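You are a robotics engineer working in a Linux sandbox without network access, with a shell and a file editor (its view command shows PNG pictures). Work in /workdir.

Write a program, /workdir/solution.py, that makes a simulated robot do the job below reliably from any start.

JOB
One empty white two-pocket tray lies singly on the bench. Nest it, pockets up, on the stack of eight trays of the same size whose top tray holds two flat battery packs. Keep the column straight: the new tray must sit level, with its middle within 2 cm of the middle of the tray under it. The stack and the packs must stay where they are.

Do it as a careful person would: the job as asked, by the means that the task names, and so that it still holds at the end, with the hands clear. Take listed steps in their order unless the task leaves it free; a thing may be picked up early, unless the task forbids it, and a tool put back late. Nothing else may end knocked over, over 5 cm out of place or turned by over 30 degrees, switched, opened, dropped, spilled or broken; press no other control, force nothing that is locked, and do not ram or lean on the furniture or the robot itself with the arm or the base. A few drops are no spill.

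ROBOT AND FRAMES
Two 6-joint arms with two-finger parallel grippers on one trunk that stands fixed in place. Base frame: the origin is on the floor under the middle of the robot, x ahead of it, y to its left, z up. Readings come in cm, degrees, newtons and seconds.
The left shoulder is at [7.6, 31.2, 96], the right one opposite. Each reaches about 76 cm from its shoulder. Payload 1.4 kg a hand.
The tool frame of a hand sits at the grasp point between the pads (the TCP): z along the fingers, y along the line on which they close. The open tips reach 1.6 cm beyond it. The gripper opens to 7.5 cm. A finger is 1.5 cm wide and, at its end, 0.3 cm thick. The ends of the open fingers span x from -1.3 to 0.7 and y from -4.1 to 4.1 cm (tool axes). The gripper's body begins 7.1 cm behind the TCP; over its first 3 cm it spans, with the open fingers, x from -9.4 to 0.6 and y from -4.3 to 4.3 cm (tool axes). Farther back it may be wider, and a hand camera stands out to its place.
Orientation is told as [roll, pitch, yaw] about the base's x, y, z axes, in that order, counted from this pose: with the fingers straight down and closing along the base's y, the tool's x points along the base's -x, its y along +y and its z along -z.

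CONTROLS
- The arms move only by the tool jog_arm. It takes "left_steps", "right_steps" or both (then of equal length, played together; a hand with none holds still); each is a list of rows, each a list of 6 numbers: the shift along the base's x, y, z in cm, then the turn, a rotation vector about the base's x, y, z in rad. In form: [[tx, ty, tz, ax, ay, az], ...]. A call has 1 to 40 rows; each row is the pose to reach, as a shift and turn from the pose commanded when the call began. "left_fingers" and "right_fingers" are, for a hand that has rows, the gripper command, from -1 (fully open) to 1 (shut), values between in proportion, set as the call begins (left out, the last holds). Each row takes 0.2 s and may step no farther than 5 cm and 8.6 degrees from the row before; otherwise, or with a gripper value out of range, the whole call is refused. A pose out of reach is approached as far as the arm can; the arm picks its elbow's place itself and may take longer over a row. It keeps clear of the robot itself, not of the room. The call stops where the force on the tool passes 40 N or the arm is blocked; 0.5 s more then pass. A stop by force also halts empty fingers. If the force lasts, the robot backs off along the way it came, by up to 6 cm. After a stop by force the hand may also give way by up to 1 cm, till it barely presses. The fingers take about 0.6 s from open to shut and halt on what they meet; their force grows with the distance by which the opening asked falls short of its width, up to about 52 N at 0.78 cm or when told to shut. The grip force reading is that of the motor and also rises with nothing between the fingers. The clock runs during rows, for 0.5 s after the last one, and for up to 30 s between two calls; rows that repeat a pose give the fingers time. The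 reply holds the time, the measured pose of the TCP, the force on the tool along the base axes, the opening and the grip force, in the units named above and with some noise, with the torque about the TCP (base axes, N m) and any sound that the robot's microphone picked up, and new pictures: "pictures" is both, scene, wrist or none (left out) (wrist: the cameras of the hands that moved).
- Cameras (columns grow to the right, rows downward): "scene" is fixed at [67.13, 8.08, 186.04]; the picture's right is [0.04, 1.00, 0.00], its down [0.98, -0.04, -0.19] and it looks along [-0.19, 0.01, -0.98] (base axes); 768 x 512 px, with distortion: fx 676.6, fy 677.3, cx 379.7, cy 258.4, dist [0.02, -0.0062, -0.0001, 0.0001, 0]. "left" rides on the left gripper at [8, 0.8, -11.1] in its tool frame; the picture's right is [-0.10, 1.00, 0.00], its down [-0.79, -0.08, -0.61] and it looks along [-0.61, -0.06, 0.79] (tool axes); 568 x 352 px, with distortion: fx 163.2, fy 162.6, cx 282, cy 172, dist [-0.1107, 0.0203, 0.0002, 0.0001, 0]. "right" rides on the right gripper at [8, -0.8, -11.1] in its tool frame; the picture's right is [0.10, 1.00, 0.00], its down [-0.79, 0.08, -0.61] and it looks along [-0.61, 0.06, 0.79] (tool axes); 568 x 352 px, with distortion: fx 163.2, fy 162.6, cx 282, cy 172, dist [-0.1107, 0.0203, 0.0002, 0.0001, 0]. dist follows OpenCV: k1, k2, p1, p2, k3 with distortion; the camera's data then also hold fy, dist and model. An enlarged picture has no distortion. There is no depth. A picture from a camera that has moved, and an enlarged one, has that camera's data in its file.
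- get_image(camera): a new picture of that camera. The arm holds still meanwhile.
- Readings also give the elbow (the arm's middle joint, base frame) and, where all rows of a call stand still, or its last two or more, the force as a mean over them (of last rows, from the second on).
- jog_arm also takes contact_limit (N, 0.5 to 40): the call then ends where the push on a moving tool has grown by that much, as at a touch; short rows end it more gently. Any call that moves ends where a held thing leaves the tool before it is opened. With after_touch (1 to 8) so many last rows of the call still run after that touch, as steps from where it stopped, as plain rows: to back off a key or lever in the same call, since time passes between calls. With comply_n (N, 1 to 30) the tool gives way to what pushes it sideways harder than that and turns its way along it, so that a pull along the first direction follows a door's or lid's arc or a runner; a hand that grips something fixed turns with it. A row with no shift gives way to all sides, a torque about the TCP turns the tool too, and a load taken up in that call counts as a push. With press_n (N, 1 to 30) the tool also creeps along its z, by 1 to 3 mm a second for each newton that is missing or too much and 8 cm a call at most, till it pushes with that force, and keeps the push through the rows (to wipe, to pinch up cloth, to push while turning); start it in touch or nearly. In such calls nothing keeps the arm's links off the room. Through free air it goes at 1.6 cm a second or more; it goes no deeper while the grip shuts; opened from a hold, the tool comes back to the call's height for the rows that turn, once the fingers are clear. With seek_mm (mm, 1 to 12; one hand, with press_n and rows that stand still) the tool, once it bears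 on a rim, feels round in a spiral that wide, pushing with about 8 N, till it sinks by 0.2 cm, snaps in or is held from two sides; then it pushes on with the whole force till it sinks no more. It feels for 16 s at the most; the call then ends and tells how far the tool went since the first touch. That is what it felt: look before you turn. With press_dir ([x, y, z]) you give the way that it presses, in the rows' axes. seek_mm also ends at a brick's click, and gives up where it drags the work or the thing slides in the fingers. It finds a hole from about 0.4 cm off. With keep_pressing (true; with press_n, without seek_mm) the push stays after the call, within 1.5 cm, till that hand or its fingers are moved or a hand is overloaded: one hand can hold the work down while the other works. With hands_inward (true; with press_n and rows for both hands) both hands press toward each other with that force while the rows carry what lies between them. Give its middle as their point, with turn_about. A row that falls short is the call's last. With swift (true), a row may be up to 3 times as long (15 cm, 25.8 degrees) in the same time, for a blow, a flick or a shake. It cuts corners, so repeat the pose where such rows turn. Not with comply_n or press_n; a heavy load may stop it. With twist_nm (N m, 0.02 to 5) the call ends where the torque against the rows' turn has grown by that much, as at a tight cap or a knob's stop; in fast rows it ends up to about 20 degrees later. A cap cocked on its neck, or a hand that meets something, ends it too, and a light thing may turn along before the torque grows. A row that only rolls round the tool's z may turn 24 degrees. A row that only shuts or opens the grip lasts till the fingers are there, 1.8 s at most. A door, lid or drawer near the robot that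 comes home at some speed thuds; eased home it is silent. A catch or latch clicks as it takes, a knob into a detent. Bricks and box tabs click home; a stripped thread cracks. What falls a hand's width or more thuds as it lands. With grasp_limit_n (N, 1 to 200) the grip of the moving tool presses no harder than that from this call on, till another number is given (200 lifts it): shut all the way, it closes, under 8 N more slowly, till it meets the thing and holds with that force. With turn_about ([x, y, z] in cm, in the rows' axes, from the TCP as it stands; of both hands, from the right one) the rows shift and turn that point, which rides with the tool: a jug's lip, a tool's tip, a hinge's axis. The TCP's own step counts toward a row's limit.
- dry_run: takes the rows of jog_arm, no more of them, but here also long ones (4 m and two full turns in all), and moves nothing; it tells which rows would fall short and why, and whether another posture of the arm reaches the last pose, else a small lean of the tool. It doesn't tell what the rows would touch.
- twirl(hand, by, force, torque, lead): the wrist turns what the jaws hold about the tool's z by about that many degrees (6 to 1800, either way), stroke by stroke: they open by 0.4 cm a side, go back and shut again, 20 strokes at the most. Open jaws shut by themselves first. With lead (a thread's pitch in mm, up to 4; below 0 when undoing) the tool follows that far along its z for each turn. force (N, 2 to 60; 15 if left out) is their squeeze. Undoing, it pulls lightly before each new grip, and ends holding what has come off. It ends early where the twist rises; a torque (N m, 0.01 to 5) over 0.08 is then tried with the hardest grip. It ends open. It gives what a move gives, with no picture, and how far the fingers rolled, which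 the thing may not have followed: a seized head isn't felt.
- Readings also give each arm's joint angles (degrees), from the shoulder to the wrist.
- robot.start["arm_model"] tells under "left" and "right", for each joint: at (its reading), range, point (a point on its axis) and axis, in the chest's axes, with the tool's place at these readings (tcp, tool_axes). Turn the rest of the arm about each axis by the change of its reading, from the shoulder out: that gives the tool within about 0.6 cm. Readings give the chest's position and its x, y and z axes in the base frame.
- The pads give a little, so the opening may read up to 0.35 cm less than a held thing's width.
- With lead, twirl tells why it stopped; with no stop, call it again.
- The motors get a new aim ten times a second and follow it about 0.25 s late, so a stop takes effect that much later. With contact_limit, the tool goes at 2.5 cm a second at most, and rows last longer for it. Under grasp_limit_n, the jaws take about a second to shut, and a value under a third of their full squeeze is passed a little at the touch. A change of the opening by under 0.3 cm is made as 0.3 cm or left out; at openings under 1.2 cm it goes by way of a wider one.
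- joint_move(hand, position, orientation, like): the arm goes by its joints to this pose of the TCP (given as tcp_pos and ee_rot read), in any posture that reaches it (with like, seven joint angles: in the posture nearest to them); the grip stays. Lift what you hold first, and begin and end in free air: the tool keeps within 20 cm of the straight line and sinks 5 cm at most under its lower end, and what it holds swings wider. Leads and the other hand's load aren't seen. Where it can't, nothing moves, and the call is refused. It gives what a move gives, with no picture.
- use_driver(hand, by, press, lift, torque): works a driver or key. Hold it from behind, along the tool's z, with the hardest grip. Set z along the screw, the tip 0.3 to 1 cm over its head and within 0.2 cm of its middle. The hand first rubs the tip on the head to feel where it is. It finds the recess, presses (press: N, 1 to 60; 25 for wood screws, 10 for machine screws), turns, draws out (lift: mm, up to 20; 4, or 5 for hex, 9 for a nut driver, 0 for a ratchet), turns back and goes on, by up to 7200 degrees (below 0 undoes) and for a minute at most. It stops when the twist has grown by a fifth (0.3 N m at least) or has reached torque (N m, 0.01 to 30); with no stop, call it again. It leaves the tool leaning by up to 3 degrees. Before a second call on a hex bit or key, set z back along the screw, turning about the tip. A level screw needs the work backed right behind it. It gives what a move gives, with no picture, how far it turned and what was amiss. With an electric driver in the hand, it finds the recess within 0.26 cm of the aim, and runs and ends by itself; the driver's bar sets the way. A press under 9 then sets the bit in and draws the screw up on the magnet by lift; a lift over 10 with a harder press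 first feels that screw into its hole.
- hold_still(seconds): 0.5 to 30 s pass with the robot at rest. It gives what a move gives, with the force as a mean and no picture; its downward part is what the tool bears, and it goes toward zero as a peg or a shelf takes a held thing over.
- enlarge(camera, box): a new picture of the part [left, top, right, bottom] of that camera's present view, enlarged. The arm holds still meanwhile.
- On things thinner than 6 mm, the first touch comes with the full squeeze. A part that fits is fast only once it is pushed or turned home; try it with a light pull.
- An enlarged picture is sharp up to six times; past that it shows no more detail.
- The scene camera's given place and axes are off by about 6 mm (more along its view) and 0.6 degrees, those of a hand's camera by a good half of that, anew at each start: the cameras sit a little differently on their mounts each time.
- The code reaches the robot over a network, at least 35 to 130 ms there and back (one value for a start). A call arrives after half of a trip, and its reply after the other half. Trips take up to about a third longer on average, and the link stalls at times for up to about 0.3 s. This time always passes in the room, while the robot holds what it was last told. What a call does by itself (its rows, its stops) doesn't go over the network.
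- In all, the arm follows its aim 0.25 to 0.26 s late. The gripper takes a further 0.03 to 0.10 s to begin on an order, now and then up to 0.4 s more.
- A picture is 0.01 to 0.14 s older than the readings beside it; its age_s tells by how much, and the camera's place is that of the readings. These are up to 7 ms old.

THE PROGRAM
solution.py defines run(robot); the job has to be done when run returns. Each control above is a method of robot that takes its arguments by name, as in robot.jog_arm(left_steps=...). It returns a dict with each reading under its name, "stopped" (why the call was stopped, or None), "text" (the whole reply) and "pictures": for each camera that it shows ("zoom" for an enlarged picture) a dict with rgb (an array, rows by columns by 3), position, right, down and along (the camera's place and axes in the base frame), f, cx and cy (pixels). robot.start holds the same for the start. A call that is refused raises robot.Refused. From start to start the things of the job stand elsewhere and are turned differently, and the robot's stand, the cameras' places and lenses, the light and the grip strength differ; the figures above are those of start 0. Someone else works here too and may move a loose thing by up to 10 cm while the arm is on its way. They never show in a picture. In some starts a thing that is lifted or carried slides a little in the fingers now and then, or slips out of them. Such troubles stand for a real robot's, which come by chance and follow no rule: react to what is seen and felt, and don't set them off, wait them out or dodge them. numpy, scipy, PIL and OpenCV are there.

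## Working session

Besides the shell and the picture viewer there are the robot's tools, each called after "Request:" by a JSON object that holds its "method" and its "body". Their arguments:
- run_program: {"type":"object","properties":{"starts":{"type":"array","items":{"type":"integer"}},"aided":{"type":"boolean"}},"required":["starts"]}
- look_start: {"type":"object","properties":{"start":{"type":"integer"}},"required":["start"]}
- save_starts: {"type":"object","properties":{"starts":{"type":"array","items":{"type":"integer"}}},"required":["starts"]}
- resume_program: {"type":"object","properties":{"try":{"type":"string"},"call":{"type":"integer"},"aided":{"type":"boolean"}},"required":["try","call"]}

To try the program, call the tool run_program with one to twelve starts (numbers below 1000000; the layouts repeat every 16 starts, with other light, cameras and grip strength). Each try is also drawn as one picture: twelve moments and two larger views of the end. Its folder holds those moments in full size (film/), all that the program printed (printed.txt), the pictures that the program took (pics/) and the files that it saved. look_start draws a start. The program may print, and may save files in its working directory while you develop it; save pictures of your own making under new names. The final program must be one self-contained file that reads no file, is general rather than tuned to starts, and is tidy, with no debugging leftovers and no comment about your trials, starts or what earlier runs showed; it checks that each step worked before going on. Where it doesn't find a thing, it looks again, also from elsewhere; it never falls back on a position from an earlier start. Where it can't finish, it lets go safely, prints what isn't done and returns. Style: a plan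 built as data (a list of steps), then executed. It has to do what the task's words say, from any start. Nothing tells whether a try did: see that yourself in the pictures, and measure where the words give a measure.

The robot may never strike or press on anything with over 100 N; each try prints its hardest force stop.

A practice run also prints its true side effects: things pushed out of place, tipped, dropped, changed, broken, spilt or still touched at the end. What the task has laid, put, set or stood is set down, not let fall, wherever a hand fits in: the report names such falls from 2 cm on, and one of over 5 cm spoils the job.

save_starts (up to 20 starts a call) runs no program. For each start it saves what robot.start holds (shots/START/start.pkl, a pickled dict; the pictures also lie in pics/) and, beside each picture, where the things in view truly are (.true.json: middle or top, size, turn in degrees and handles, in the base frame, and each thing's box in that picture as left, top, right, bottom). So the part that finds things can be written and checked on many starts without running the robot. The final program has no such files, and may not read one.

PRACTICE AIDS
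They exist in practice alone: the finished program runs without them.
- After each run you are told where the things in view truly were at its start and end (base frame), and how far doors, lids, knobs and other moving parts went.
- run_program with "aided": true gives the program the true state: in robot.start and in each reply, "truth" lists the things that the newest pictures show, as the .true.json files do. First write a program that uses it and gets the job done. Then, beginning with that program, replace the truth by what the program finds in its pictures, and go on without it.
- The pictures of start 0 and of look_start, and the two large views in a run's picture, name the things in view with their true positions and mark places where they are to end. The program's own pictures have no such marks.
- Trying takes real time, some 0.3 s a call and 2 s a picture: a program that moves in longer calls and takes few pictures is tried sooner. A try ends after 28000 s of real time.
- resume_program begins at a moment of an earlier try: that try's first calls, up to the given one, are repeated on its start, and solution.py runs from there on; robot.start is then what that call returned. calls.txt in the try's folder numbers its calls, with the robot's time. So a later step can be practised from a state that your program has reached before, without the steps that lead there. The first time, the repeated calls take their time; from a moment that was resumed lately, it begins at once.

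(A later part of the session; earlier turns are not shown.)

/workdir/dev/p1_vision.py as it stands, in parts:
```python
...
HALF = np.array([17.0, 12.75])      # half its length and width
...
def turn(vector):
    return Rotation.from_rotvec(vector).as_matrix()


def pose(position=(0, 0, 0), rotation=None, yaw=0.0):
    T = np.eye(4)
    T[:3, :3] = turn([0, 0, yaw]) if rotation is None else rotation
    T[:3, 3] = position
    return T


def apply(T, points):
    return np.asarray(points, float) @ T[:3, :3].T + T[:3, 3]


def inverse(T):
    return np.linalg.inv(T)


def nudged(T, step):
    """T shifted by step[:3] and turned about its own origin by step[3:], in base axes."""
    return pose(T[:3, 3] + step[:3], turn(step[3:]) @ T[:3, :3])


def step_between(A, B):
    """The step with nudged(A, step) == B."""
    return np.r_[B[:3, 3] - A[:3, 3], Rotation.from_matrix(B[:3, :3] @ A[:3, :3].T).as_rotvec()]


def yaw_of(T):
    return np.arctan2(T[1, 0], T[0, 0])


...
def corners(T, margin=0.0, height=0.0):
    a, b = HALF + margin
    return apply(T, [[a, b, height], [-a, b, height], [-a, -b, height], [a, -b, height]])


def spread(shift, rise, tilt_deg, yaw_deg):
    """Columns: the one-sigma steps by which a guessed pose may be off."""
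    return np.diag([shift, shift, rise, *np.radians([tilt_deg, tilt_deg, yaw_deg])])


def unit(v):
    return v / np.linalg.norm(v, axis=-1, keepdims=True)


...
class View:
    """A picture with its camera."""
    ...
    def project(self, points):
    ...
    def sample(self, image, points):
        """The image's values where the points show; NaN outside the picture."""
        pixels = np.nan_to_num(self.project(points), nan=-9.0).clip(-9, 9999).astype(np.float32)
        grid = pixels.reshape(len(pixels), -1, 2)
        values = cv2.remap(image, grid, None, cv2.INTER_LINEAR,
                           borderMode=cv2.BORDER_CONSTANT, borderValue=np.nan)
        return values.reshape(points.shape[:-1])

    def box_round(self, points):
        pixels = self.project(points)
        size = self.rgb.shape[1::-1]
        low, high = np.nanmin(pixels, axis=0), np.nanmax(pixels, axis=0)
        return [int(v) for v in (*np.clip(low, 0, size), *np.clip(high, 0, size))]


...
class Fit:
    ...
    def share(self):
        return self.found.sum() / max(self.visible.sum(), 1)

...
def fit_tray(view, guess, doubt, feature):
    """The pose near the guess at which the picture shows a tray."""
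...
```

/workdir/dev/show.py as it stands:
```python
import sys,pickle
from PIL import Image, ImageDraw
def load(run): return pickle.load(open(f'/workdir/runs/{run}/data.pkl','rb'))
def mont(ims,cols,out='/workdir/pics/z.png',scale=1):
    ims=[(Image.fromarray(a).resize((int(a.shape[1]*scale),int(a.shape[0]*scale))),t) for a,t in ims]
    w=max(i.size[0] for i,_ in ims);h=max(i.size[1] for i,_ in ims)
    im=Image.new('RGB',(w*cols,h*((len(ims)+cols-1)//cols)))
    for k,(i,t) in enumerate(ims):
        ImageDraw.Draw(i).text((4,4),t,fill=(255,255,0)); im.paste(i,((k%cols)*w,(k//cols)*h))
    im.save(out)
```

View /workdir/pics/z.png

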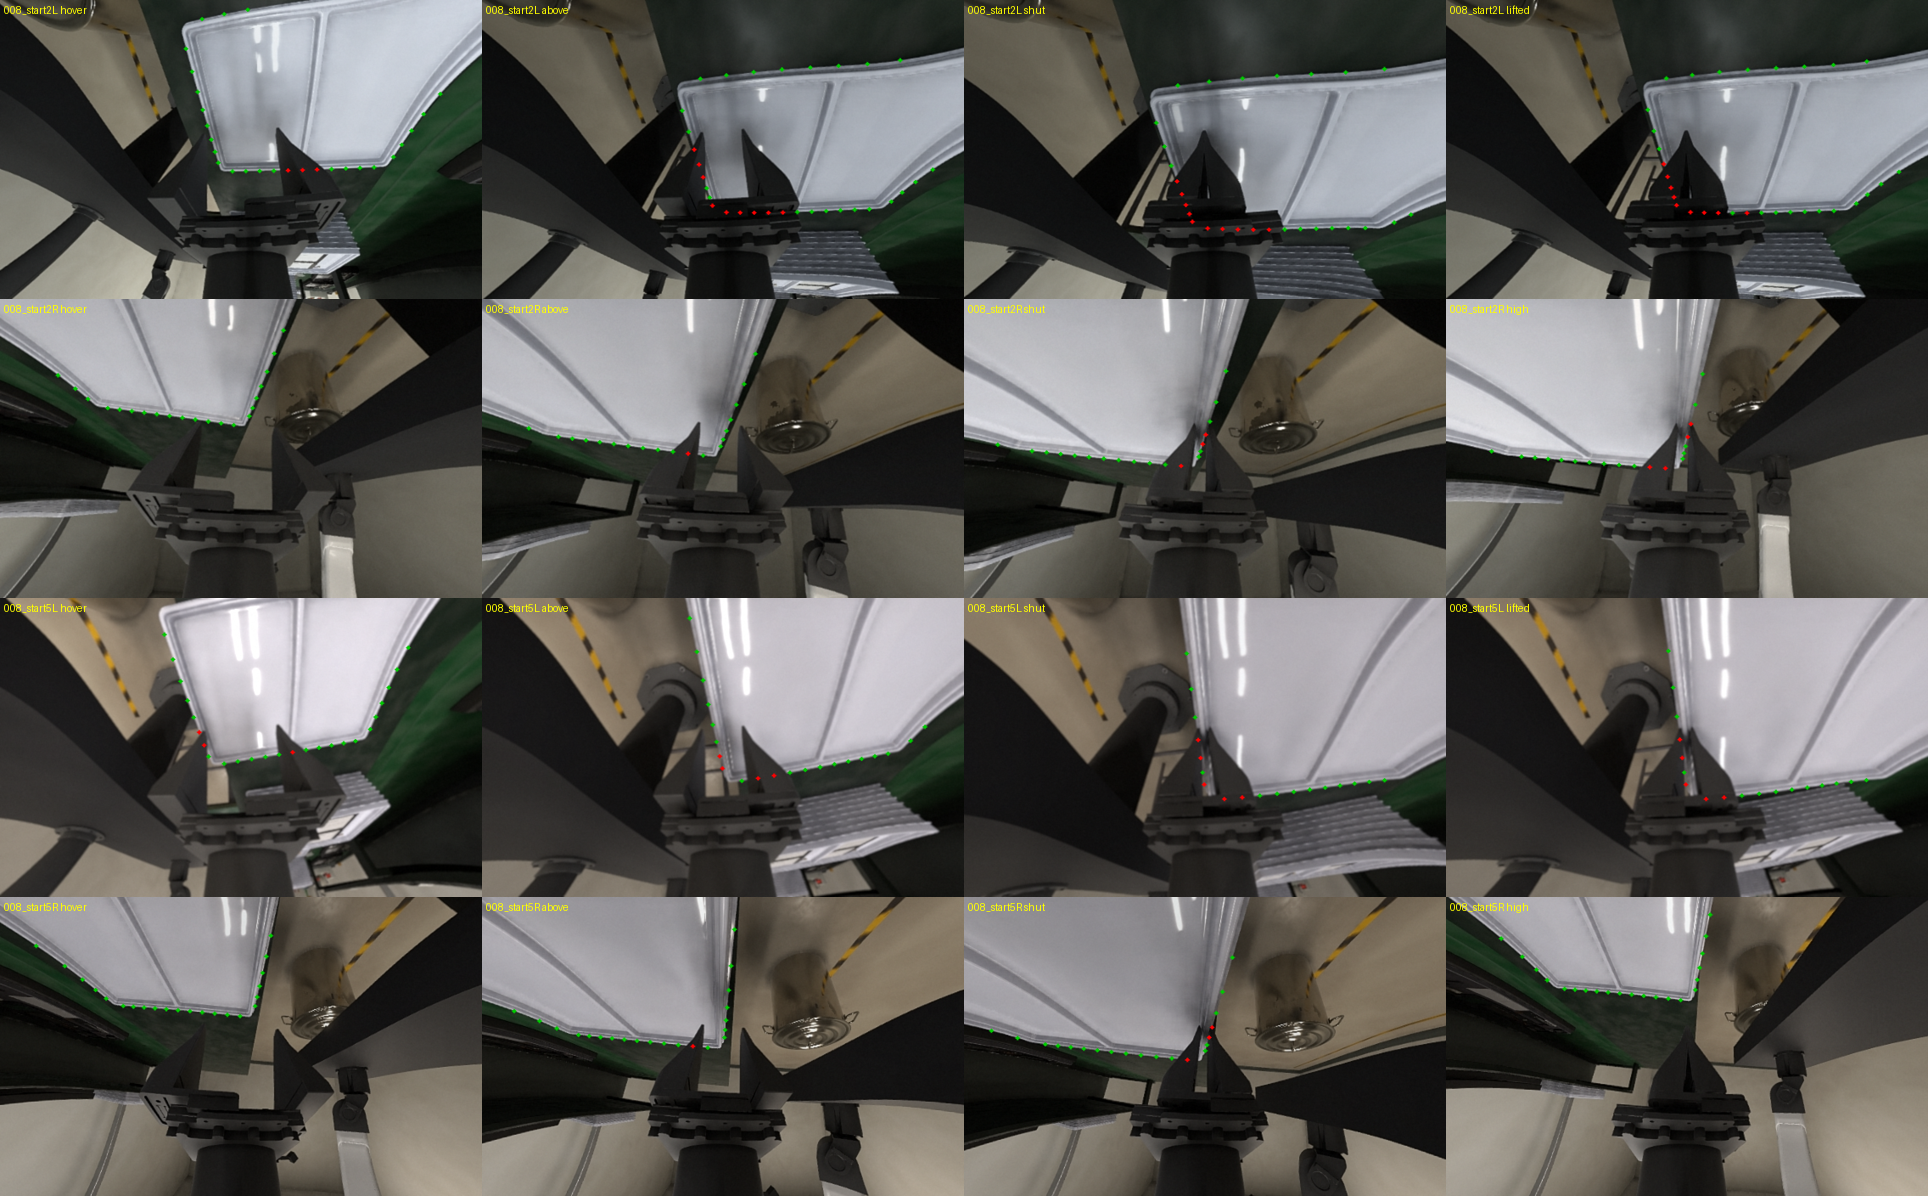

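```bash
cd /workdir/dev; cat > p2_search.py <<'E'


CELL = 0.5                          # of the maps on which whole pictures are searched
MAP_X, MAP_Y = np.meshgrid(np.arange(5, 115, CELL), np.arange(-80, 85, CELL), indexing="ij")


def whiteness(view, height):
    """The picture laid onto a level plane: 1 where white, 0 where dark, NaN where unseen."""
    values = view.sample(view.blue, np.stack([MAP_X, MAP_Y, np.full_like(MAP_X, height)], axis=-1))
    return np.clip((values / np.nanpercentile(values, 95) - 0.5) / 0.2, 0, 1)


def mean_under(image, mask):
    return cv2.filter2D(image.astype(np.float32), -1, (mask / mask.sum()).astype(np.float32))


def sweep(rate, foot, count):
    """The best places of a level tray, as rate(along, inset) scores a stencil of it on the map."""
    x, y = np.mgrid[-50:51, -50:51] * CELL
    yaws = np.radians(np.arange(-90, 90, 3))
    scores = []
    for yaw in yaws:
        along, across = x * np.cos(yaw) + y * np.sin(yaw), y * np.cos(yaw) - x * np.sin(yaw)
        scores.append(rate(along, np.minimum(HALF[0] - np.abs(along), HALF[1] - np.abs(across))))
    best, which = np.max(scores, axis=0), np.argmax(scores, axis=0)
    places = []
    for _ in range(count):
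        cell = np.unravel_index(np.argmax(best), best.shape)
        places.append(pose([MAP_X[cell], MAP_Y[cell], foot], yaw=yaws[which[cell]]))
        best[np.hypot(MAP_X - MAP_X[cell], MAP_Y - MAP_Y[cell]) < 8] = -np.inf
    return places


def empty_tray_places(view, foot, count=4):
    """Where an all-white patch of the tray's size has darker surroundings."""
    white = np.nan_to_num(whiteness(view, foot + 1.0) - 0.5)

    def rate(_, inset):
        return (mean_under(white, inset > 0.5) + mean_under(white, np.abs(inset - 1.5) < 1)
                - 2 * mean_under(white, np.abs(inset + 1.5) < 1))
    return sweep(rate, foot, count)


def packed_tray_places(view, foot, count=3):
    """Where a white rim and divider enclose a dark-framed pack in each pocket."""
    white = np.nan_to_num(whiteness(view, foot + 1.0))
    frames = cv2.morphologyEx(white, cv2.MORPH_BLACKHAT, np.ones((9, 9), np.uint8))

    def rate(along, inset):
        near, far = (mean_under(frames, (sign * along > 0.7) & (inset > 1.3)) for sign in (-1, 1))
        walls = mean_under(white, (inset > 0) & ((inset < 1.3) | (np.abs(along) < 0.6)))
        beside = mean_under(white, np.abs(inset + 1.0) < 0.7)
        return 4 * np.minimum(near, far).clip(0, 0.2) + 2 * walls - 0.5 * beside
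    return sweep(rate, foot, count)
E
cat > t6.py <<'E'
import json,pickle,time,warnings
warnings.simplefilter('ignore')
exec(open('p1_vision.py').read()+open('p2_search.py').read())
from show import load
def one(tag,v,things):
    t0=time.time(); out=tag
    for name,fn,foot in(('side tray',empty_tray_places,76),('left tray',packed_tray_places,85.1)):
        t=[x for x in things if x['name']==name]
        if not t: out+=' | none'; continue
        t=t[0]; P=fn(v,foot); d=[np.linalg.norm(p[:2,3]-t['centre'][:2]) for p in P]; k=int(np.argmin(d))
        out+=f" | k{k} d{d[k]:.1f} a{np.degrees(yaw_of(P[k]))-t['yaw']-90:.0f}"
        if name=='side tray':
            F=[fit_tray(v,p,spread(1,.7,.7,2),Outline) for p in P[:3]]
            out+=' '+' '.join(f'{f.share:.2f}/{f.sides}' for f in F)
            out+=f" e{np.round(F[min(k,2)].pose[:3,3]+[0,0,.85]-t['centre'],1)}"
    print(out,round(time.time()-t0,1))
for s in range(0,56):
    S=pickle.load(open(f'../shots/{s}/start.pkl','rb'))
    one(str(s),View(S['pictures']['scene']),json.load(open(f'../shots/{s}/pics/000_scene.true.json'))['things'])
for r in ['008_start2','008_start11','008_start26','008_start5','008_start24','008_start15']:
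    for d in load(r):
        if d['tag'] in('parked','staged'): one(r[4:]+d['tag'],View(d['pic']),d['truth'])
E
python3 t6.py
```

```text
0 | k0 d0.8 a0 0.97/4 0.47/2 0.68/3 e[ 1.5 -0.4  1.1] | k0 d1.1 a2 1.8
1 | k0 d0.6 a0 1.00/4 0.66/3 0.47/2 e[ 0.8 -0.1  2. ] | k0 d0.3 a2 1.9
2 | k0 d0.7 a0 1.00/4 0.53/2 0.47/2 e[-0.9 -0.6 -0.3] | k1 d4.1 a-88 1.8
3 | k0 d0.8 a0 1.00/4 0.44/2 0.66/3 e[0.4 1.1 1.8] | k0 d1.7 a2 1.7
4 | k0 d0.4 a0 1.00/4 0.47/2 0.47/2 e[ 0.4 -0.5 -0.2] | k0 d0.2 a2 1.7
5 | k0 d1.1 a0 1.00/4 0.47/2 0.47/2 e[-1.   0.4  0.4] | k0 d4.5 a2 1.8
6 | k0 d1.6 a0 1.00/4 0.47/2 0.47/2 e[ 0.2 -1.5 -0.5] | k0 d1.4 a2 1.9
7 | k0 d1.5 a0 1.00/4 0.55/3 0.47/2 e[ 0.7 -1.1  0.2] | k0 d1.1 a2 1.8
8 | k0 d0.7 a0 1.00/4 0.47/2 0.47/2 e[ 0.6 -0.5  0.5] | k0 d0.7 a-1 1.8
9 | k0 d1.1 a0 1.00/4 0.47/2 0.42/2 e[ 0.6 -1.1  0.8] | k0 d0.8 a-1 1.8
10 | k0 d1.1 a0 1.00/4 0.47/2 0.47/2 e[0.9 0.5 0.3] | k0 d0.9 a-1 1.8
11 | k0 d0.9 a0 1.00/4 0.47/2 0.58/3 e[-0.6 -0.1 -0.3] | k0 d1.1 a2 1.9
12 | k0 d1.4 a0 1.06/4 0.44/2 0.55/3 e[ 0.9 -0.9  1. ] | k0 d0.3 a2 1.8
13 | k0 d1.0 a0 1.00/4 0.29/2 0.47/2 e[-0.2  0.8  0.9] | k0 d1.3 a2 1.7
14 | k0 d0.7 a0 1.00/4 0.44/2 0.47/2 e[-0.  -0.4  1.9] | k1 d0.7 a2 1.7
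15 | k0 d0.9 a0 1.00/4 0.47/2 0.55/3 e[ 0.6 -0.7 -0.2] | k0 d1.1 a2 1.8
16 | k0 d1.2 a0 1.00/4 0.47/2 0.47/2 e[-0.6 -0.8  1.7] | k0 d1.4 a2 1.7
17 | k0 d1.6 a0 1.00/4 1.00/2 0.47/2 e[-0.  -1.8 -0.4] | k0 d1.4 a2 1.7
18 | k0 d0.5 a0 1.00/4 0.55/3 0.47/2 e[-0.3 -0.1  0.1] | k0 d0.5 a2 1.8
19 | k0 d1.3 a0 1.00/4 0.50/2 0.47/2 e[ 0.6 -1.2  0.1] | k0 d1.0 a2 1.8
20 | k0 d1.0 a0 1.00/4 0.47/2 0.45/2 e[-0.1 -0.8  0.7] | k0 d0.5 a2 1.7
21 | k0 d1.7 a0 1.00/4 0.47/2 0.45/3 e[-1.4  0.   0.5] | k0 d1.4 a2 1.8
22 | k0 d1.6 a0 1.00/4 0.47/2 0.45/2 e[1.1 0.5 0.7] | k0 d1.3 a2 1.7
23 | k0 d2.2 a0 1.00/4 0.47/2 0.45/2 e[-1.3  0.8  0.8] | k0 d1.8 a2 1.7
24 | k0 d0.4 a0 1.00/4 0.66/3 0.47/2 e[ 0.1 -0.1  1. ] | k0 d0.4 a2 1.7
25 | k0 d0.4 a0 1.03/4 0.42/2 0.55/3 e[0.9 0.6 0.8] | k0 d1.2 a2 1.7
26 | k0 d0.8 a0 1.00/4 0.41/2 0.47/2 e[-0.  -0.8 -0.7] | k0 d0.4 a2 1.7
27 | k0 d2.9 a0 1.00/4 0.47/2 0.47/2 e[-2.3  0.3  0.5] | k0 d2.0 a2 1.6
28 | k0 d1.0 a0 1.00/4 0.47/2 0.47/2 e[-1.  -0.6  1.6] | k0 d1.9 a2 1.6
29 | k0 d0.7 a0 1.00/4 0.47/2 0.47/2 e[-0.1 -0.1  0.5] | k0 d0.8 a2 1.6
30 | k0 d0.5 a0 1.00/4 0.47/2 0.47/2 e[0.1 0.2 0.6] | k0 d0.7 a2 1.6
31 | k0 d1.8 a0 1.00/4 0.50/2 0.55/3 e[ 1.2 -1.3  0.1] | k0 d1.4 a2 1.6
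32 | k0 d0.8 a0 1.00/4 0.47/2 0.47/2 e[ 0.3 -1.   0. ] | k0 d0.3 a2 1.6
33 | k0 d0.1 a0 1.00/4 0.47/2 0.47/2 e[-0.1 -0.1  0.4] | k0 d0.2 a2 1.6
34 | k0 d1.6 a0 1.00/4 0.66/3 0.47/2 e[-1.  -0.5 -0.3] | k0 d1.4 a2 1.7
35 | k0 d1.2 a0 1.00/4 0.47/2 0.47/2 e[-0.2 -0.7  1.3] | k0 d1.2 a2 1.7
36 | k0 d0.6 a0 0.81/4 0.55/3 0.50/2 e[-0.2  0.7  0.3] | k0 d1.7 a2 1.7
37 | k0 d1.1 a0 0.79/3 0.42/2 0.47/2 e[1.4 0.1 1.2] | k0 d1.1 a2 1.6
38 | k0 d1.1 a0 1.00/4 0.50/2 0.47/2 e[ 0.8 -1.6  1.8] | k0 d1.4 a2 1.6
39 | k0 d1.8 a0 1.00/4 0.50/2 0.53/3 e[ 1.4 -1.   0.2] | k0 d1.1 a2 1.5
40 | k0 d0.7 a0 1.00/4 0.61/3 0.47/2 e[ 0.5  0.6 -0.2] | k0 d3.8 a2 1.5
41 | k0 d1.1 a0 1.00/4 0.47/2 0.48/2 e[ 0.6 -0.8  0.6] | k0 d0.7 a2 1.6
42 | k0 d1.1 a0 1.00/4 0.46/2 0.47/2 e[-1.   0.1  1.3] | k0 d0.2 a2 1.6
43 | k0 d1.1 a0 1.00/4 0.47/2 0.47/2 e[-0.4  0.7 -0.1] | k0 d1.3 a2 1.6
44 | k0 d1.3 a0 1.00/4 0.50/2 0.47/2 e[-0.8 -0.7 -1.2] | k0 d0.8 a2 1.7
45 | k0 d1.2 a0 1.00/4 0.47/2 0.47/2 e[-1.3  0.2  1.3] | k0 d1.6 a2 1.8
46 | k0 d0.7 a0 1.00/4 0.47/2 0.47/2 e[-0.4 -0.5 -0.7] | k0 d0.4 a2 1.8
47 | k0 d1.2 a0 1.00/4 0.47/2 0.50/2 e[ 0.4 -1.4  0.1] | k0 d0.8 a2 1.8
48 | k0 d1.8 a0 1.00/4 0.47/2 0.50/3 e[1.  0.5 1. ] | k0 d0.9 a2 1.8
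49 | k0 d0.8 a0 1.00/4 0.50/2 0.45/2 e[ 0.3 -0.6  0.5] | k0 d0.3 a2 1.7
50 | k0 d1.0 a0 1.00/4 0.50/2 0.47/2 e[-0.8  0.5  1.4] | k1 d1.1 a2 1.8
51 | k0 d0.9 a0 1.00/4 0.47/2 0.53/2 e[0.  0.3 0.8] | k0 d1.3 a2 1.8
52 | k0 d2.4 a0 1.00/4 0.58/3 0.47/2 e[-0.8 -1.7  0.1] | k0 d1.6 a2 1.8
53 | k0 d0.9 a0 1.00/4 0.47/2 0.47/2 e[0.7 1.3 1.6] | k1 d1.3 a2 1.8
54 | k0 d0.8 a0 1.00/4 0.50/3 0.47/2 e[-0.2  0.   0.3] | k0 d1.1 a2 1.8
55 | k0 d0.2 a0 1.00/4 0.46/2 0.68/3 e[0.4 0.  0.5] | k0 d0.7 a2 1.7
start2parked | k0 d0.7 a0 1.00/4 0.29/2 0.47/2 e[-0.9 -0.6 -0.3] | k0 d0.5 a2 1.7
start2staged | k0 d0.7 a0 1.00/4 0.29/2 0.47/2 e[-0.8 -0.5 -0.2] | k0 d0.5 a2 1.7
start11parked | k0 d0.9 a0 1.00/4 0.47/2 0.58/3 e[-0.6 -0.1 -0.3] | k0 d1.1 a2 1.6
start11staged | k0 d0.8 a0 1.00/4 0.47/2 0.47/2 e[-0.7 -0.  -0.2] | k0 d1.5 a2 1.6
start26parked | k0 d0.8 a0 1.00/4 0.47/2 0.45/2 e[-0.  -0.8 -0.7] | k0 d0.4 a2 1.7
start26staged | k0 d0.5 a-2 1.00/4 0.45/2 0.47/2 e[-0.  -0.8 -0.7] | k0 d0.4 a2 1.7
start5parked | k0 d1.1 a0 1.00/4 0.47/2 0.47/2 e[-1.   0.4  0.5] | k0 d4.5 a2 1.7
start5staged | k0 d1.3 a1 0.97/4 0.42/2 0.61/3 e[-1.   0.8  0.1] | k0 d4.5 a2 1.7
start24parked | k0 d0.4 a0 1.00/4 0.66/3 0.47/2 e[ 0.1 -0.1  1. ] | k0 d0.4 a2 1.6
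start24staged | k0 d0.6 a1 1.00/4 0.66/3 0.47/2 e[ 0.1 -0.1  1. ] | k0 d0.4 a2 1.8
start15parked | k0 d0.9 a0 1.00/4 0.47/2 0.55/3 e[ 0.6 -0.7 -0.2] | k0 d0.7 a2 1.7
start15staged | k0 d1.0 a2 1.00/4 0.47/2 0.47/2 e[ 0.8 -0.7 -0.2] | k0 d0.7 a2 1.6
```

```bash
cd /workdir/dev; cat > p3_arm.py <<'E'


# ----------------------------------------------------------------------------------- arms

DOWNWARD = np.diag([-1.0, 1.0, -1.0])       # the tool's axes where its orientation reads zero
FULL_OPENING = 7.5


class Setback(Exception):
    """A step did not work as it should."""


def tool_axes(yaw_deg, lean_deg=0.0):
    """Fingers down, leaning away from the side of the hand's camera."""
    return turn([0, 0, np.radians(yaw_deg)]) @ turn([0, -np.radians(lean_deg), 0]) @ DOWNWARD


def within(step, shift, angle_deg):
    return np.linalg.norm(step[:3]) <= shift and np.linalg.norm(step[3:]) <= np.radians(angle_deg)


class Reach:
    """An arm's kinematics, to tell which poses it can take with room to spare."""

    SPARE = np.radians([3, 3, 10, 4, 4, 5])

    def __init__(self, model, chest):
        joints = [i for i, (low, high) in enumerate(model["range"]) if high > low]
        self.home = np.radians(model["at"])[joints]
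        self.low, self.high = np.radians(model["range"])[joints].T + np.outer([1, -1], self.SPARE)
        self.points = apply(chest, model["point"])[joints]
        self.axes = unit(np.array(model["axis"])[joints] @ chest[:3, :3].T)
        axes = Rotation.from_matrix(np.transpose(model["tool_axes"])).as_matrix()
        self.tool = chest @ pose(model["tcp"], axes)

    def forward(self, angles):
        T, points, axes = np.eye(4), [], []
        turns = turn(self.axes * (angles - self.home)[:, None])
        for point, axis, rotation in zip(self.points, self.axes, turns):
            points.append(apply(T, point))
            axes.append(T[:3, :3] @ axis)
            T = T @ pose(point - rotation @ point, rotation)
        T = T @ self.tool
        return T, np.c_[np.cross(axes, T[:3, 3] - points), axes].T

    def solve(self, target):
        angles, scale = self.home, np.array([1, 1, 1, 20, 20, 20])
        for _ in range(40):
            T, jacobian = self.forward(angles)
            error = step_between(T, target)
            if within(error, 0.05, 0.2):
                return angles
            J = jacobian * scale[:, None]
            change = np.linalg.solve(J.T @ J + 0.5 * np.eye(len(angles)), J.T @ (error * scale))
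            angles = np.clip(angles + change / max(1, np.abs(change).max() / 0.3), self.low, self.high)
        return None

    def covers(self, *targets):
        return all(self.solve(target) is not None for target in targets)
E
cat > t7.py <<'E'
import pickle,time
exec(open('p1_vision.py').read()+open('p3_arm.py').read())
S=pickle.load(open('../shots/0/start.pkl','rb'))
chest=pose(S['chest position'],np.transpose(S['chest axes']))
R={h:Reach(S['arm_model'][h],chest) for h in('left','right')}
def cell(h,p,yaw,lean):
    q=R[h].solve(pose(p,tool_axes(yaw,lean))); return '  .' if q is None else f'{np.degrees(q[2]):3.0f}'
t0=time.time()
ys=list(range(-27,40,3))
for h,yaw,leans in(('right',90,(0,15,30,40)),('left',-90,(0,20))):
  for lean in leans:
    for z in (78,92):
        if h=='left' and z>80: continue
        print(h,lean,z,''.join(f'{y:3d}' for y in ys))
        for x in (26,30,34,39,44,49,54,59):
            print(' '*(len(f'{h} {lean} {z}')-2)+str(x),''.join(cell(h,[x,y,z],yaw,lean) for y in ys))
print(time.time()-t0)
E
python3 t7.py
```

```text
right 0 78 -27-24-21-18-15-12 -9 -6 -3  0  3  6  9 12 15 18 21 24 27 30 33 36 39
        26 148145141137132126120113106 98 89 79 67 51 18  .  .  .  .  .  .  .  .
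        30 139136133129124119113106 99 91 81 71 57 37  .  .  .  .  .  .  .  .  .
        34 129127124120115110104 98 90 82 72 60 42  .  .  .  .  .  .  .  .  .  .
        39 116114111107103 98 92 85 77 67 55 38  .  .  .  .  .  .  .  .  .  .  .
        44 102 99 96 93 88 83 76 68 59 46 17  .  .  .  .  .  .  .  .  .  .  .  .
        49  85 82 79 75 70 63 55 44 20  .  .  .  .  .  .  .  .  .  .  .  .  .  .
        54  63 60 56 50 41 27  .  .  .  .  .  .  .  .  .  .  .  .  .  .  .  .  .
        59   .  .  .  .  .  .  .  .  .  .  .  .  .  .  .  .  .  .  .  .  .  .  .
right 0 92 -27-24-21-18-15-12 -9 -6 -3  0  3  6  9 12 15 18 21 24 27 30 33 36 39
        26 129126123120115110104 98 90 82 72 60  .  .  .  .  .  .  .  .  .  .  .
        30 121119116112108103 97 90 83 74 63 49  .  .  .  .  .  .  .  .  .  .  .
        34 113110108104100 94 88 82 73 63 50  .  .  .  .  .  .  .  .  .  .  .  .
        39 100 98 95 91 87 82 75 67 57  .  .  .  .  .  .  .  .  .  .  .  .  .  .
        44  86 83 80 76 71 65 56 46  .  .  .  .  .  .  .  .  .  .  .  .  .  .  .
        49  67 64 60 55 48  .  .  .  .  .  .  .  .  .  .  .  .  .  .  .  .  .  .
        54   .  .  .  .  .  .  .  .  .  .  .  .  .  .  .  .  .  .  .  .  .  .  .
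        59   .  .  .  .  .  .  .  .  .  .  .  .  .  .  .  .  .  .  .  .  .  .  .
right 15 78 -27-24-21-18-15-12 -9 -6 -3  0  3  6  9 12 15 18 21 24 27 30 33 36 39
         26 150150148145142137132127121114107 99 90 80 68 53 26  .  .  .  .  .  .
         30 141140139136133129125119114107100 92 83 72 59 40  .  .  .  .  .  .  .
         34 131131129127124120116111105 99 91 83 73 61 45  .  .  .  .  .  .  .  .
         39 118118116114111108103 98 93 86 78 69 57 41  .  .  .  .  .  .  .  .  .
         44 104103102100 97 93 89 83 77 69 60 48 24  .  .  .  .  .  .  .  .  .  .
         49  87 86 85 82 79 75 71 64 56 45 25  .  .  .  .  .  .  .  .  .  .  .  .
         54  66 65 63 60 56 51 43 30  .  .  .  .  .  .  .  .  .  .  .  .  .  .  .
         59  26 22  .  .  .  .  .  .  .  .  .  .  .  .  .  .  .  .  .  .  .  .  .
right 15 92 -27-24-21-18-15-12 -9 -6 -3  0  3  6  9 12 15 18 21 24 27 30 33 36 39
         26 130129128126123119115110104 98 91 82 73 61 44  .  .  .  .  .  .  .  .
         30 122122121118116112108103 97 91 83 74 64 50 24  .  .  .  .  .  .  .  .
         34 114113112110107104100 95 89 82 74 64 51 31  .  .  .  .  .  .  .  .  .
         39 102101100 98 95 91 87 82 75 67 58 45  .  .  .  .  .  .  .  .  .  .  .
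         44  87 86 85 83 80 76 71 65 57 46 28  .  .  .  .  .  .  .  .  .  .  .  .
         49  68 68 66 63 60 54 48 36  .  .  .  .  .  .  .  .  .  .  .  .  .  .  .
         54   .  .  .  .  .  .  .  .  .  .  .  .  .  .  .  .  .  .  .  .  .  .  .
         59   .  .  .  .  .  .  .  .  .  .  .  .  .  .  .  .  .  .  .  .  .  .  .
right 30 78 -27-24-21-18-15-12 -9 -6 -3  0  3  6  9 12 15 18 21 24 27 30 33 36 39
         26 150151152151149147143139134128122116109101 92 82 70 56 33  .  .  .  .
         30 141142142142140138135131126121115109101 93 84 74 61 44  .  .  .  .  .
         34 131132132132131128125122118112107100 93 85 75 64 49  .  .  .  .  .  .
         39 118119119119117116113109105100 94 88 80 71 60 45  .  .  .  .  .  .  .
         44 103104105104103101 98 95 91 85 79 72 63 51 33  .  .  .  .  .  .  .  .
         49  86 87 88 87 86 84 81 77 73 67 59 49 33  .  .  .  .  .  .  .  .  .  .
         54  65 66 67 66 65 62 58 53 46 35  .  .  .  .  .  .  .  .  .  .  .  .  .
         59  23 29 29 27 22  .  .  .  .  .  .  .  .  .  .  .  .  .  .  .  .  .  .
right 30 92 -27-24-21-18-15-12 -9 -6 -3  0  3  6  9 12 15 18 21 24 27 30 33 36 39
         26 130131132131130128126122118113107101 94 86 76 65 50 20  .  .  .  .  .
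         30 123124124124123121118115111106100 94 87 78 68 55 35  .  .  .  .  .  .
         34 114115116115114112110106102 97 92 85 77 68 56 40  .  .  .  .  .  .  .
         39 102103103103102100 97 94 90 85 79 71 62 50 31  .  .  .  .  .  .  .  .
         44  87 88 89 88 87 85 82 79 74 68 61 51 37  .  .  .  .  .  .  .  .  .  .
         49  69 70 70 70 69 66 63 58 52 43 28  .  .  .  .  .  .  .  .  .  .  .  .
         54   . 42 43 42 39 34 25  .  .  .  .  .  .  .  .  .  .  .  .  .  .  .  .
         59   .  .  .  .  .  .  .  .  .  .  .  .  .  .  .  .  .  .  .  .  .  .  .
right 40 78 -27-24-21-18-15-12 -9 -6 -3  0  3  6  9 12 15 18 21 24 27 30 33 36 39
         26 147150152153153152149146142137131125119112104 96 86 75 62 43  .  .  .
         30 138141143144144142140137134129124118112105 97 88 79 67 52 22  .  .  .
         34 129131133134134133131128125121116110104 97 89 80 69 56 35  .  .  .  .
         39 116118120120120120118115112108103 98 91 84 76 65 52 30  .  .  .  .  .
         44 101104105106106105103101 98 94 89 83 76 68 57 43  .  .  .  .  .  .  .
         49  85 87 88 89 89 88 86 84 81 76 71 64 55 43  .  .  .  .  .  .  .  .  .
         54  63 66 67 68 68 67 65 62 58 52 43 30  .  .  .  .  .  .  .  .  .  .  .
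         59   . 25 31 33 33 30 24  .  .  .  .  .  .  .  .  .  .  .  .  .  .  .  .
right 40 92 -27-24-21-18-15-12 -9 -6 -3  0  3  6  9 12 15 18 21 24 27 30 33 36 39
         26 130132134135135134132130126122118112106 99 91 82 72 60 41  .  .  .  .
         30 122125126127127126125122119115110105 99 92 84 75 64 48  .  .  .  .  .
         34 114116117118118118116114111107102 97 90 84 75 65 51 29  .  .  .  .  .
         39 101104105106106105104101 98 95 90 84 77 69 59 46  .  .  .  .  .  .  .
         44  87 89 90 91 91 91 89 87 83 79 75 68 60 49 32  .  .  .  .  .  .  .  .
         49  68 71 73 74 73 73 71 68 64 59 52 43 24  .  .  .  .  .  .  .  .  .  .
         54   .  . 46 48 48 46 44 39 29  .  .  .  .  .  .  .  .  .  .  .  .  .  .
         59   .  .  .  .  .  .  .  .  .  .  .  .  .  .  .  .  .  .  .  .  .  .  .
left 0 78 -27-24-21-18-15-12 -9 -6 -3  0  3  6  9 12 15 18 21 24 27 30 33 36 39
       26   .  .  .  . 18 51 67 79 89 98106114120126132137141145148150151151149
       30   .  .  .  .  . 37 57 71 82 91 99106113119124129133136139140141141140
       34   .  .  .  .  .  . 43 60 72 82 90 98104110115120124127129131131131131
       39   .  .  .  .  .  .  . 38 56 68 77 85 92 98103107111114116118118118117
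       44   .  .  .  .  .  .  .  . 18 46 59 69 76 83 88 93 96 99102103104104103
       49   .  .  .  .  .  .  .  .  .  . 21 44 55 63 70 75 79 82 85 86 87 87 86
       54   .  .  .  .  .  .  .  .  .  .  .  .  . 27 41 50 56 60 63 65 66 66 65
       59   .  .  .  .  .  .  .  .  .  .  .  .  .  .  .  .  .  .  . 22 25 26 21
left 20 78 -27-24-21-18-15-12 -9 -6 -3  0  3  6  9 12 15 18 21 24 27 30 33 36 39
        26   .  . 48 65 77 88 97105112119125131136141144147149151151150148145  .
        30   .  . 32 55 69 80 89 98105112118124128132136138140141141141139136  .
        34   .  .  . 39 58 70 80 89 97104110115119123126129131131132131129127124
        39   .  .  .  . 34 53 66 76 84 91 97102107111114116117118118118116114111
        44   .  .  .  .  .  . 43 57 67 75 82 88 92 96 99101103104104103102100 97
        49   .  .  .  .  .  .  .  . 42 54 62 69 74 79 82 84 86 87 87 86 85 83 79
        54   .  .  .  .  .  .  .  .  .  . 23 40 49 55 60 63 65 66 66 65 63 60 56
        59   .  .  .  .  .  .  .  .  .  .  .  .  .  .  .  . 21 26 26 22  .  .  .
6.581192493438721
```

```bash
cd /workdir/dev; python3 - <<'E'
from t1 import *
D=load('008_start5'); 
ims=[]
for d in D:
    if d['tag'] in('L hover','R hover','L above','R shut'):
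        v=View(d['pic']); h=d['name']; r=d['reading']
        H=pose(r[h+'_tcp_pos'],Rotation.from_euler('xyz',r[h+'_ee_rot'],degrees=True).as_matrix()@np.diag([-1,1,-1.]))
        pts=np.array([[x,s*y,z] for x,y,z in[(0.7,4.2,1.8),(1.5,7.8,-6),(1.5,7.8,-8),(2,3.5,-16)] for s in(-1,1)])
        u=v.project(apply(H,pts)); im=cv2.resize(v.rgb,None,fx=1.6,fy=1.6)
        im=(255*(im/255.)**.6).astype(np.uint8)
        cv2.polylines(im,[cv2.convexHull((u*1.6).astype(np.int32))],True,(255,0,0),1)
        ims.append((im,d['tag']))
mont(ims,2)
E
```

```text
<stdin>:11: RuntimeWarning: invalid value encountered in cast
```

View /workdir/pics/z.png

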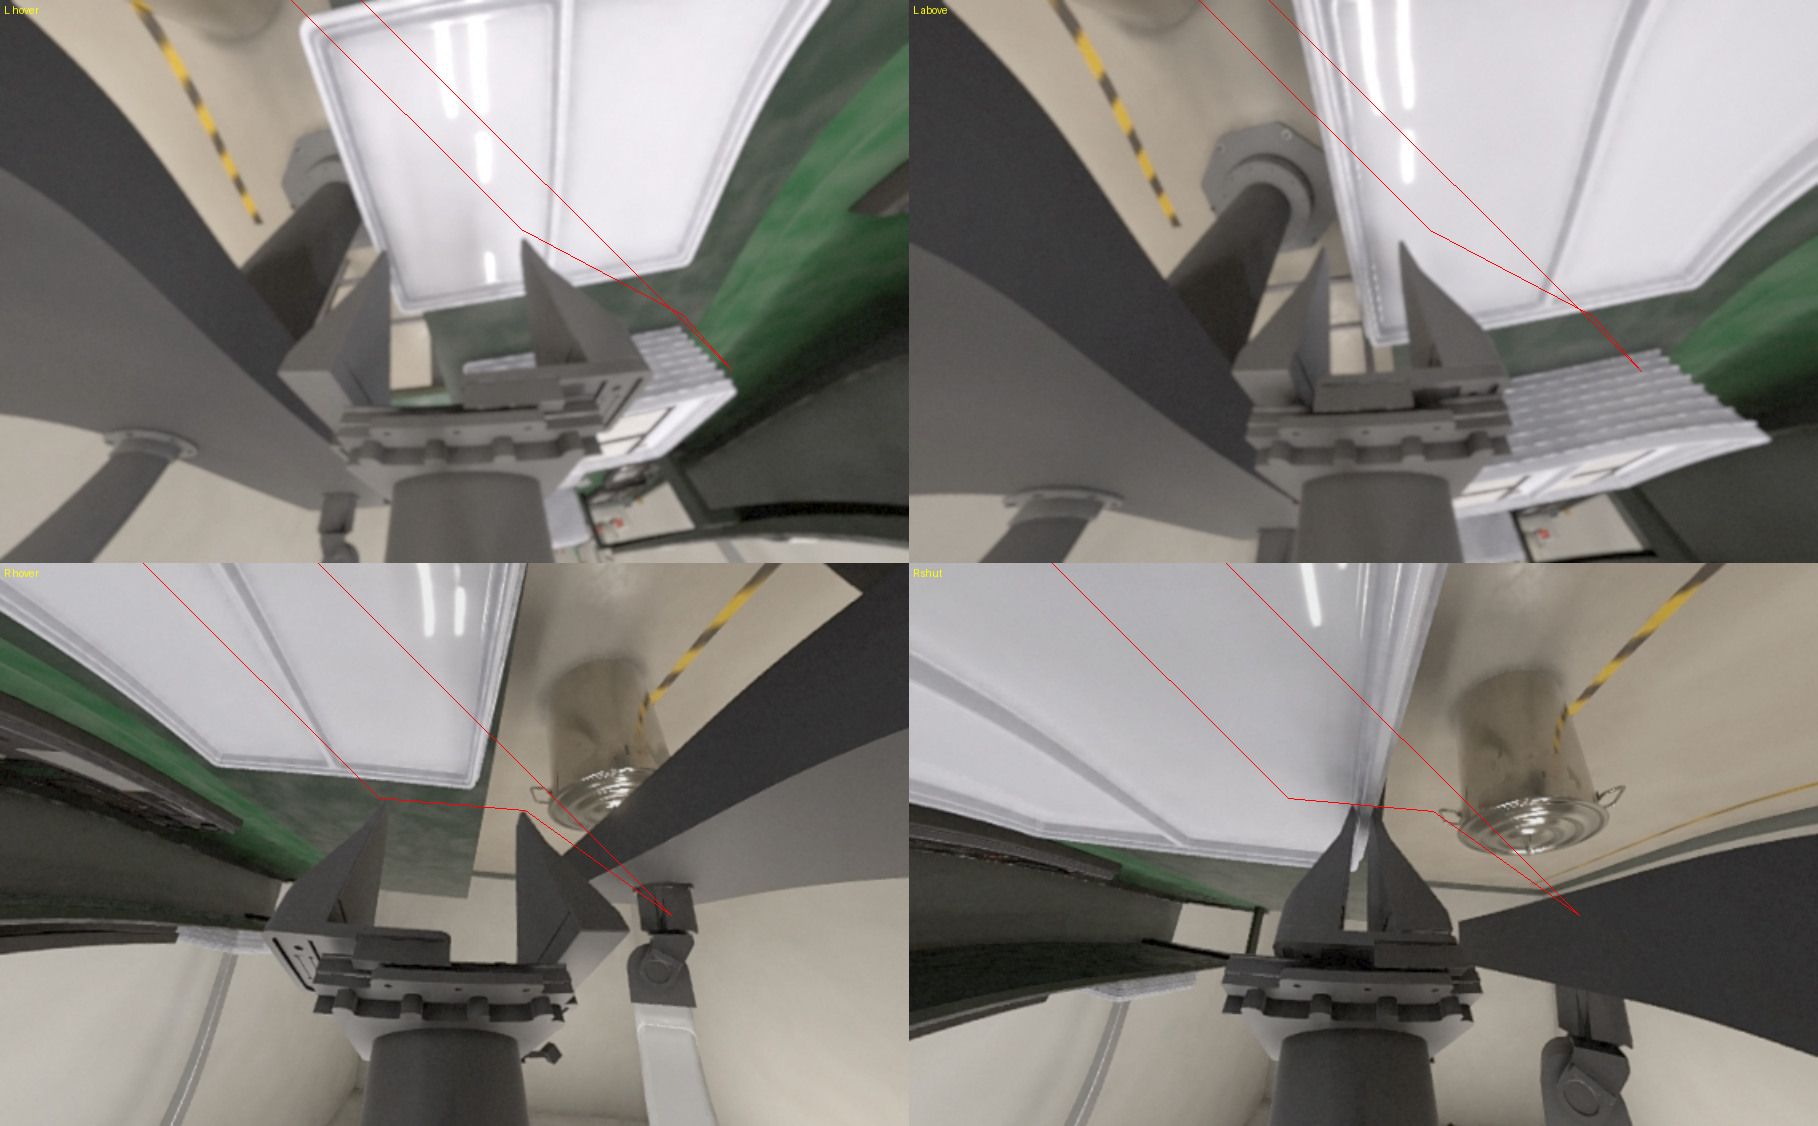

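```bash
cd /workdir/dev; python3 - <<'E'
s=open('p1_vision.py').read()
s=s.replace('''    def box_round(self, points):''','''    def hide(self, points):
        """Leaves out the part of the picture that the points span."""
        mask = np.zeros(self.grey.shape, np.uint8)
        cv2.fillConvexPoly(mask, cv2.convexHull(self.project(points).astype(np.int32)), 1)
        self.grey[mask > 0] = self.blue[mask > 0] = np.nan

    def box_round(self, points):''')
s=s.replace('''        return self.found.sum() / max(self.visible.sum(), 1)''','''        return self.found.sum() / max((self.visible | self.found).sum(), 1)''')
open('p1_vision.py','w').write(s)
s=open('p2_search.py').read()
s=s.replace("MAP_Y[cell]) < 8]","MAP_Y[cell]) < 4]").replace("count=4","count=6").replace("count=3","count=4")
open('p2_search.py','w').write(s)
E
cat > p4_hand.py <<'E'


class Hand:
    """One arm, steered by its readings."""

    SILHOUETTE = [[x, side * y, z] for side in (-1, 1)      # of the gripper in its own camera
                  for x, y, z in [(0.7, 4.2, 1.8), (1.5, 7.3, -6.5), (0, 3.5, -10.5)]]

    def __init__(self, robot, name, reading):
        self.robot, self.name, self.reading = robot, name, reading
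        chest = pose(reading["chest position"], np.transpose(reading["chest axes"]))
        self.reach = Reach(reading["arm_model"][name], chest)
        self.command = self.pose

    @property
    def pose(self):
        rotation = Rotation.from_euler("xyz", self.reading[f"{self.name}_ee_rot"], degrees=True)
        return pose(self.reading[f"{self.name}_tcp_pos"], rotation.as_matrix() @ DOWNWARD)

    @property
    def opening(self):
        return self.reading[f"{self.name}_gripper_width"]

    @property
    def lead(self):
        """How far the command lies beyond the soft arm; it grows with the load."""
        return step_between(self.pose, self.command)

    def jog(self, step, stride=2.0, pause=0, opening=None, **options):
        """Shifts the command by the step, easing in and out."""
        count = max(np.linalg.norm(step[:3]) / stride, np.linalg.norm(step[3:]) / np.radians(2 * stride))
        count = int(np.clip(np.ceil(count), 1, 40 - pause))
        shares = (1 - np.cos(np.pi * np.arange(1, count + 1) / count)) / 2
        options[f"{self.name}_steps"] = np.outer(np.r_[shares, np.ones(pause)], step).tolist()
        if opening is not None:
            options[f"{self.name}_fingers"] = float(1 - 2 * opening / FULL_OPENING)
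        lead = self.lead
        self.reading.update(self.robot.jog_arm(**options))
        if self.reading["stopped"]:
            self.command = nudged(self.pose, lead)
            raise Setback(f"the {self.name} arm was stopped: {self.reading['stopped']}")
        self.command = nudged(self.command, step)

    def move(self, target, **options):
        self.jog(step_between(self.pose, target), **options)

    def settle(self, target, shift=0.1, angle_deg=0.3, tries=4, **options):
        """Moves until the readings agree with the target."""
        for _ in range(tries):
            self.move(target, **options)
            if within(step_between(self.pose, target), shift, angle_deg):
                return

    def set_fingers(self, opening, **options):
        self.jog(np.zeros(6), pause=3, opening=opening, **options)

    def look(self):
        view = View(self.robot.get_image(camera=self.name)["pictures"][self.name])
        view.hide(apply(self.pose, self.SILHOUETTE))
        return view
E
cat > spy.py <<'E'


class Spy:
    """dev only: logs pictures and truth"""
    def __init__(s, robot):
        s.r = robot; s.start = robot.start; s.Refused = robot.Refused; s.D = []; s.truth = robot.start.get('truth', []); s.last = dict(robot.start); s.tag = ''; s.n = 0
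    def __getattr__(s, name):
        def call(**k):
            r = getattr(s.r, name)(**k); s.n += 1
            s.last.update({a: b for a, b in r.items() if a not in ('pictures', 'text')})
            if r.get('pictures'):
                for cam, p in r['pictures'].items():
                    s.D.append(dict(tag=s.tag, n=s.n, pic=p, name=cam, truth=r.get('truth', []), reading={a: b for a, b in s.last.items() if a not in ('pictures', 'text')}))
                s.truth = r.get('truth', [])
            return r
        return call
    def tray(s, name='side tray'):
        t = [x for x in s.truth if x['name'] == name]
        return f"{t[0]['centre']} {t[0]['yaw'] + 90:.0f} {t[0]['foot_top_z']}" if t else ''
    def save(s):
        import pickle; pickle.dump(s.D, open('data.pkl', 'wb'))


def fs(step): return ' '.join(f'{v:.2f}' for v in np.r_[step[:3], np.degrees(step[3:])])
def fp(T): return fs(step_between(np.eye(4), T))
E
cat > e5.py <<'E'

def wrist_doubt(view, T, swing, shift, rise, yaw):
    lever = T[:3, 3] - view.origin
    about = np.array([np.r_[np.cross(a, lever), a] for a in np.eye(3)]).T * np.radians(swing)
    return np.c_[about, spread(shift, rise, 0.3, yaw)]

def run(robot):
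    robot = Spy(robot); reading = dict(robot.start)
    L, R = Hand(robot, 'left', reading), Hand(robot, 'right', reading)
    def scene(): return View(robot.get_image(camera='scene')['pictures']['scene'])
    def zoom(T, margin=2.5):
        box = overview.box_round(np.r_[corners(T, margin, 0), corners(T, margin, 4)])
        return View(robot.enlarge(camera='scene', box=box)['pictures']['zoom'])
    def grip(side, lean, tip): return pose([-16.27, 0, tip + 1.6 * np.cos(np.radians(lean)) + .3 * np.sin(np.radians(lean))], tool_axes(side, lean))
    def up(T, dz, dx=0, dy=0): return nudged(T, np.r_[dx, dy, dz, 0, 0, 0])
    def find():
        v = scene(); f = fit_tray(v, empty_tray_places(v, 76)[0], spread(1, .7, .7, 2), Outline)
        return pose([*f.pose[:2, 3], 76], yaw=yaw_of(f.pose))
    def approach(h, g):
        for i in range(4):
            T = find(); h.settle(up(T @ g, 9), tries=2, opening=4)
            v = h.look(); f = fit_tray(v, T, wrist_doubt(v, T, 3, 1.2, .7, 1.5), Outline)
            print('hover', round(f.share, 2), f.sides, fs(step_between(T, f.pose)))
            if f.share > .75:
                T = f.pose; h.settle(up(T @ g, 2.5))
                v = h.look(); f = fit_tray(v, T, wrist_doubt(v, T, .7, .3, .2, .5), Outline)
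                print('above', round(f.share, 2), f.sides, fs(step_between(T, f.pose)))
                if f.share > .75: return f.pose
            h.move(up(h.pose, 10)); h.move(PARK[h.name])
    PARK = {'right': pose([22, -38, 102], DOWNWARD), 'left': pose([25, 45, 98], DOWNWARD)}
    try:
        R.move(PARK['right']); L.move(PARK['left'])
        overview = scene(); c = packed_tray_places(overview, 85.1)
        v = zoom(c[0], 6); S = max((fit_tray(v, p, spread(1.5, 1, .7, 2), Section) for p in c), key=lambda f: f.found.sum())
        S = fit_tray(zoom(S.pose), S.pose, spread(.3, .5, .5, .5), Section); print('stack', S.found.sum(), fp(S.pose)); S = S.pose
        T = approach(L, grip(-90, 0, .6))
        for tip in (1.2, .9, .6, .3, 0, .6):
            L.settle(T @ grip(-90, 0, tip)); lead = L.lead
            L.set_fingers(0, grasp_limit_n=30); L.set_fingers(0); w = L.opening; at = L.pose
            L.settle(up(at, 2)); robot.tag = f'L{tip}'
            v = L.look(); P = up(T, 2); f = fit_tray(v, P, wrist_doubt(v, P, 1, .3, .2, 2) @ np.eye(9), Outline); scene()
            print('L', tip, 'w', w, L.opening, 'lead', fs(lead), '|', fs(L.lead), '| inhand', fs(step_between(L.pose @ inverse(grip(-90, 0, tip)), f.pose)), robot.tray())
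            L.settle(at); L.jog(lead - L.lead); L.set_fingers(4); L.settle(up(at, 2.5))
            v = L.look(); f = fit_tray(v, T, wrist_doubt(v, T, .3, .5, .1, 1.5), Outline); T = f.pose
    except Setback as e:
        print(e)
    finally:
        robot.save()
E
cat p1_vision.py p2_search.py p3_arm.py p4_hand.py spy.py e5.py > ../solution.py
```

```text
(no output)
```

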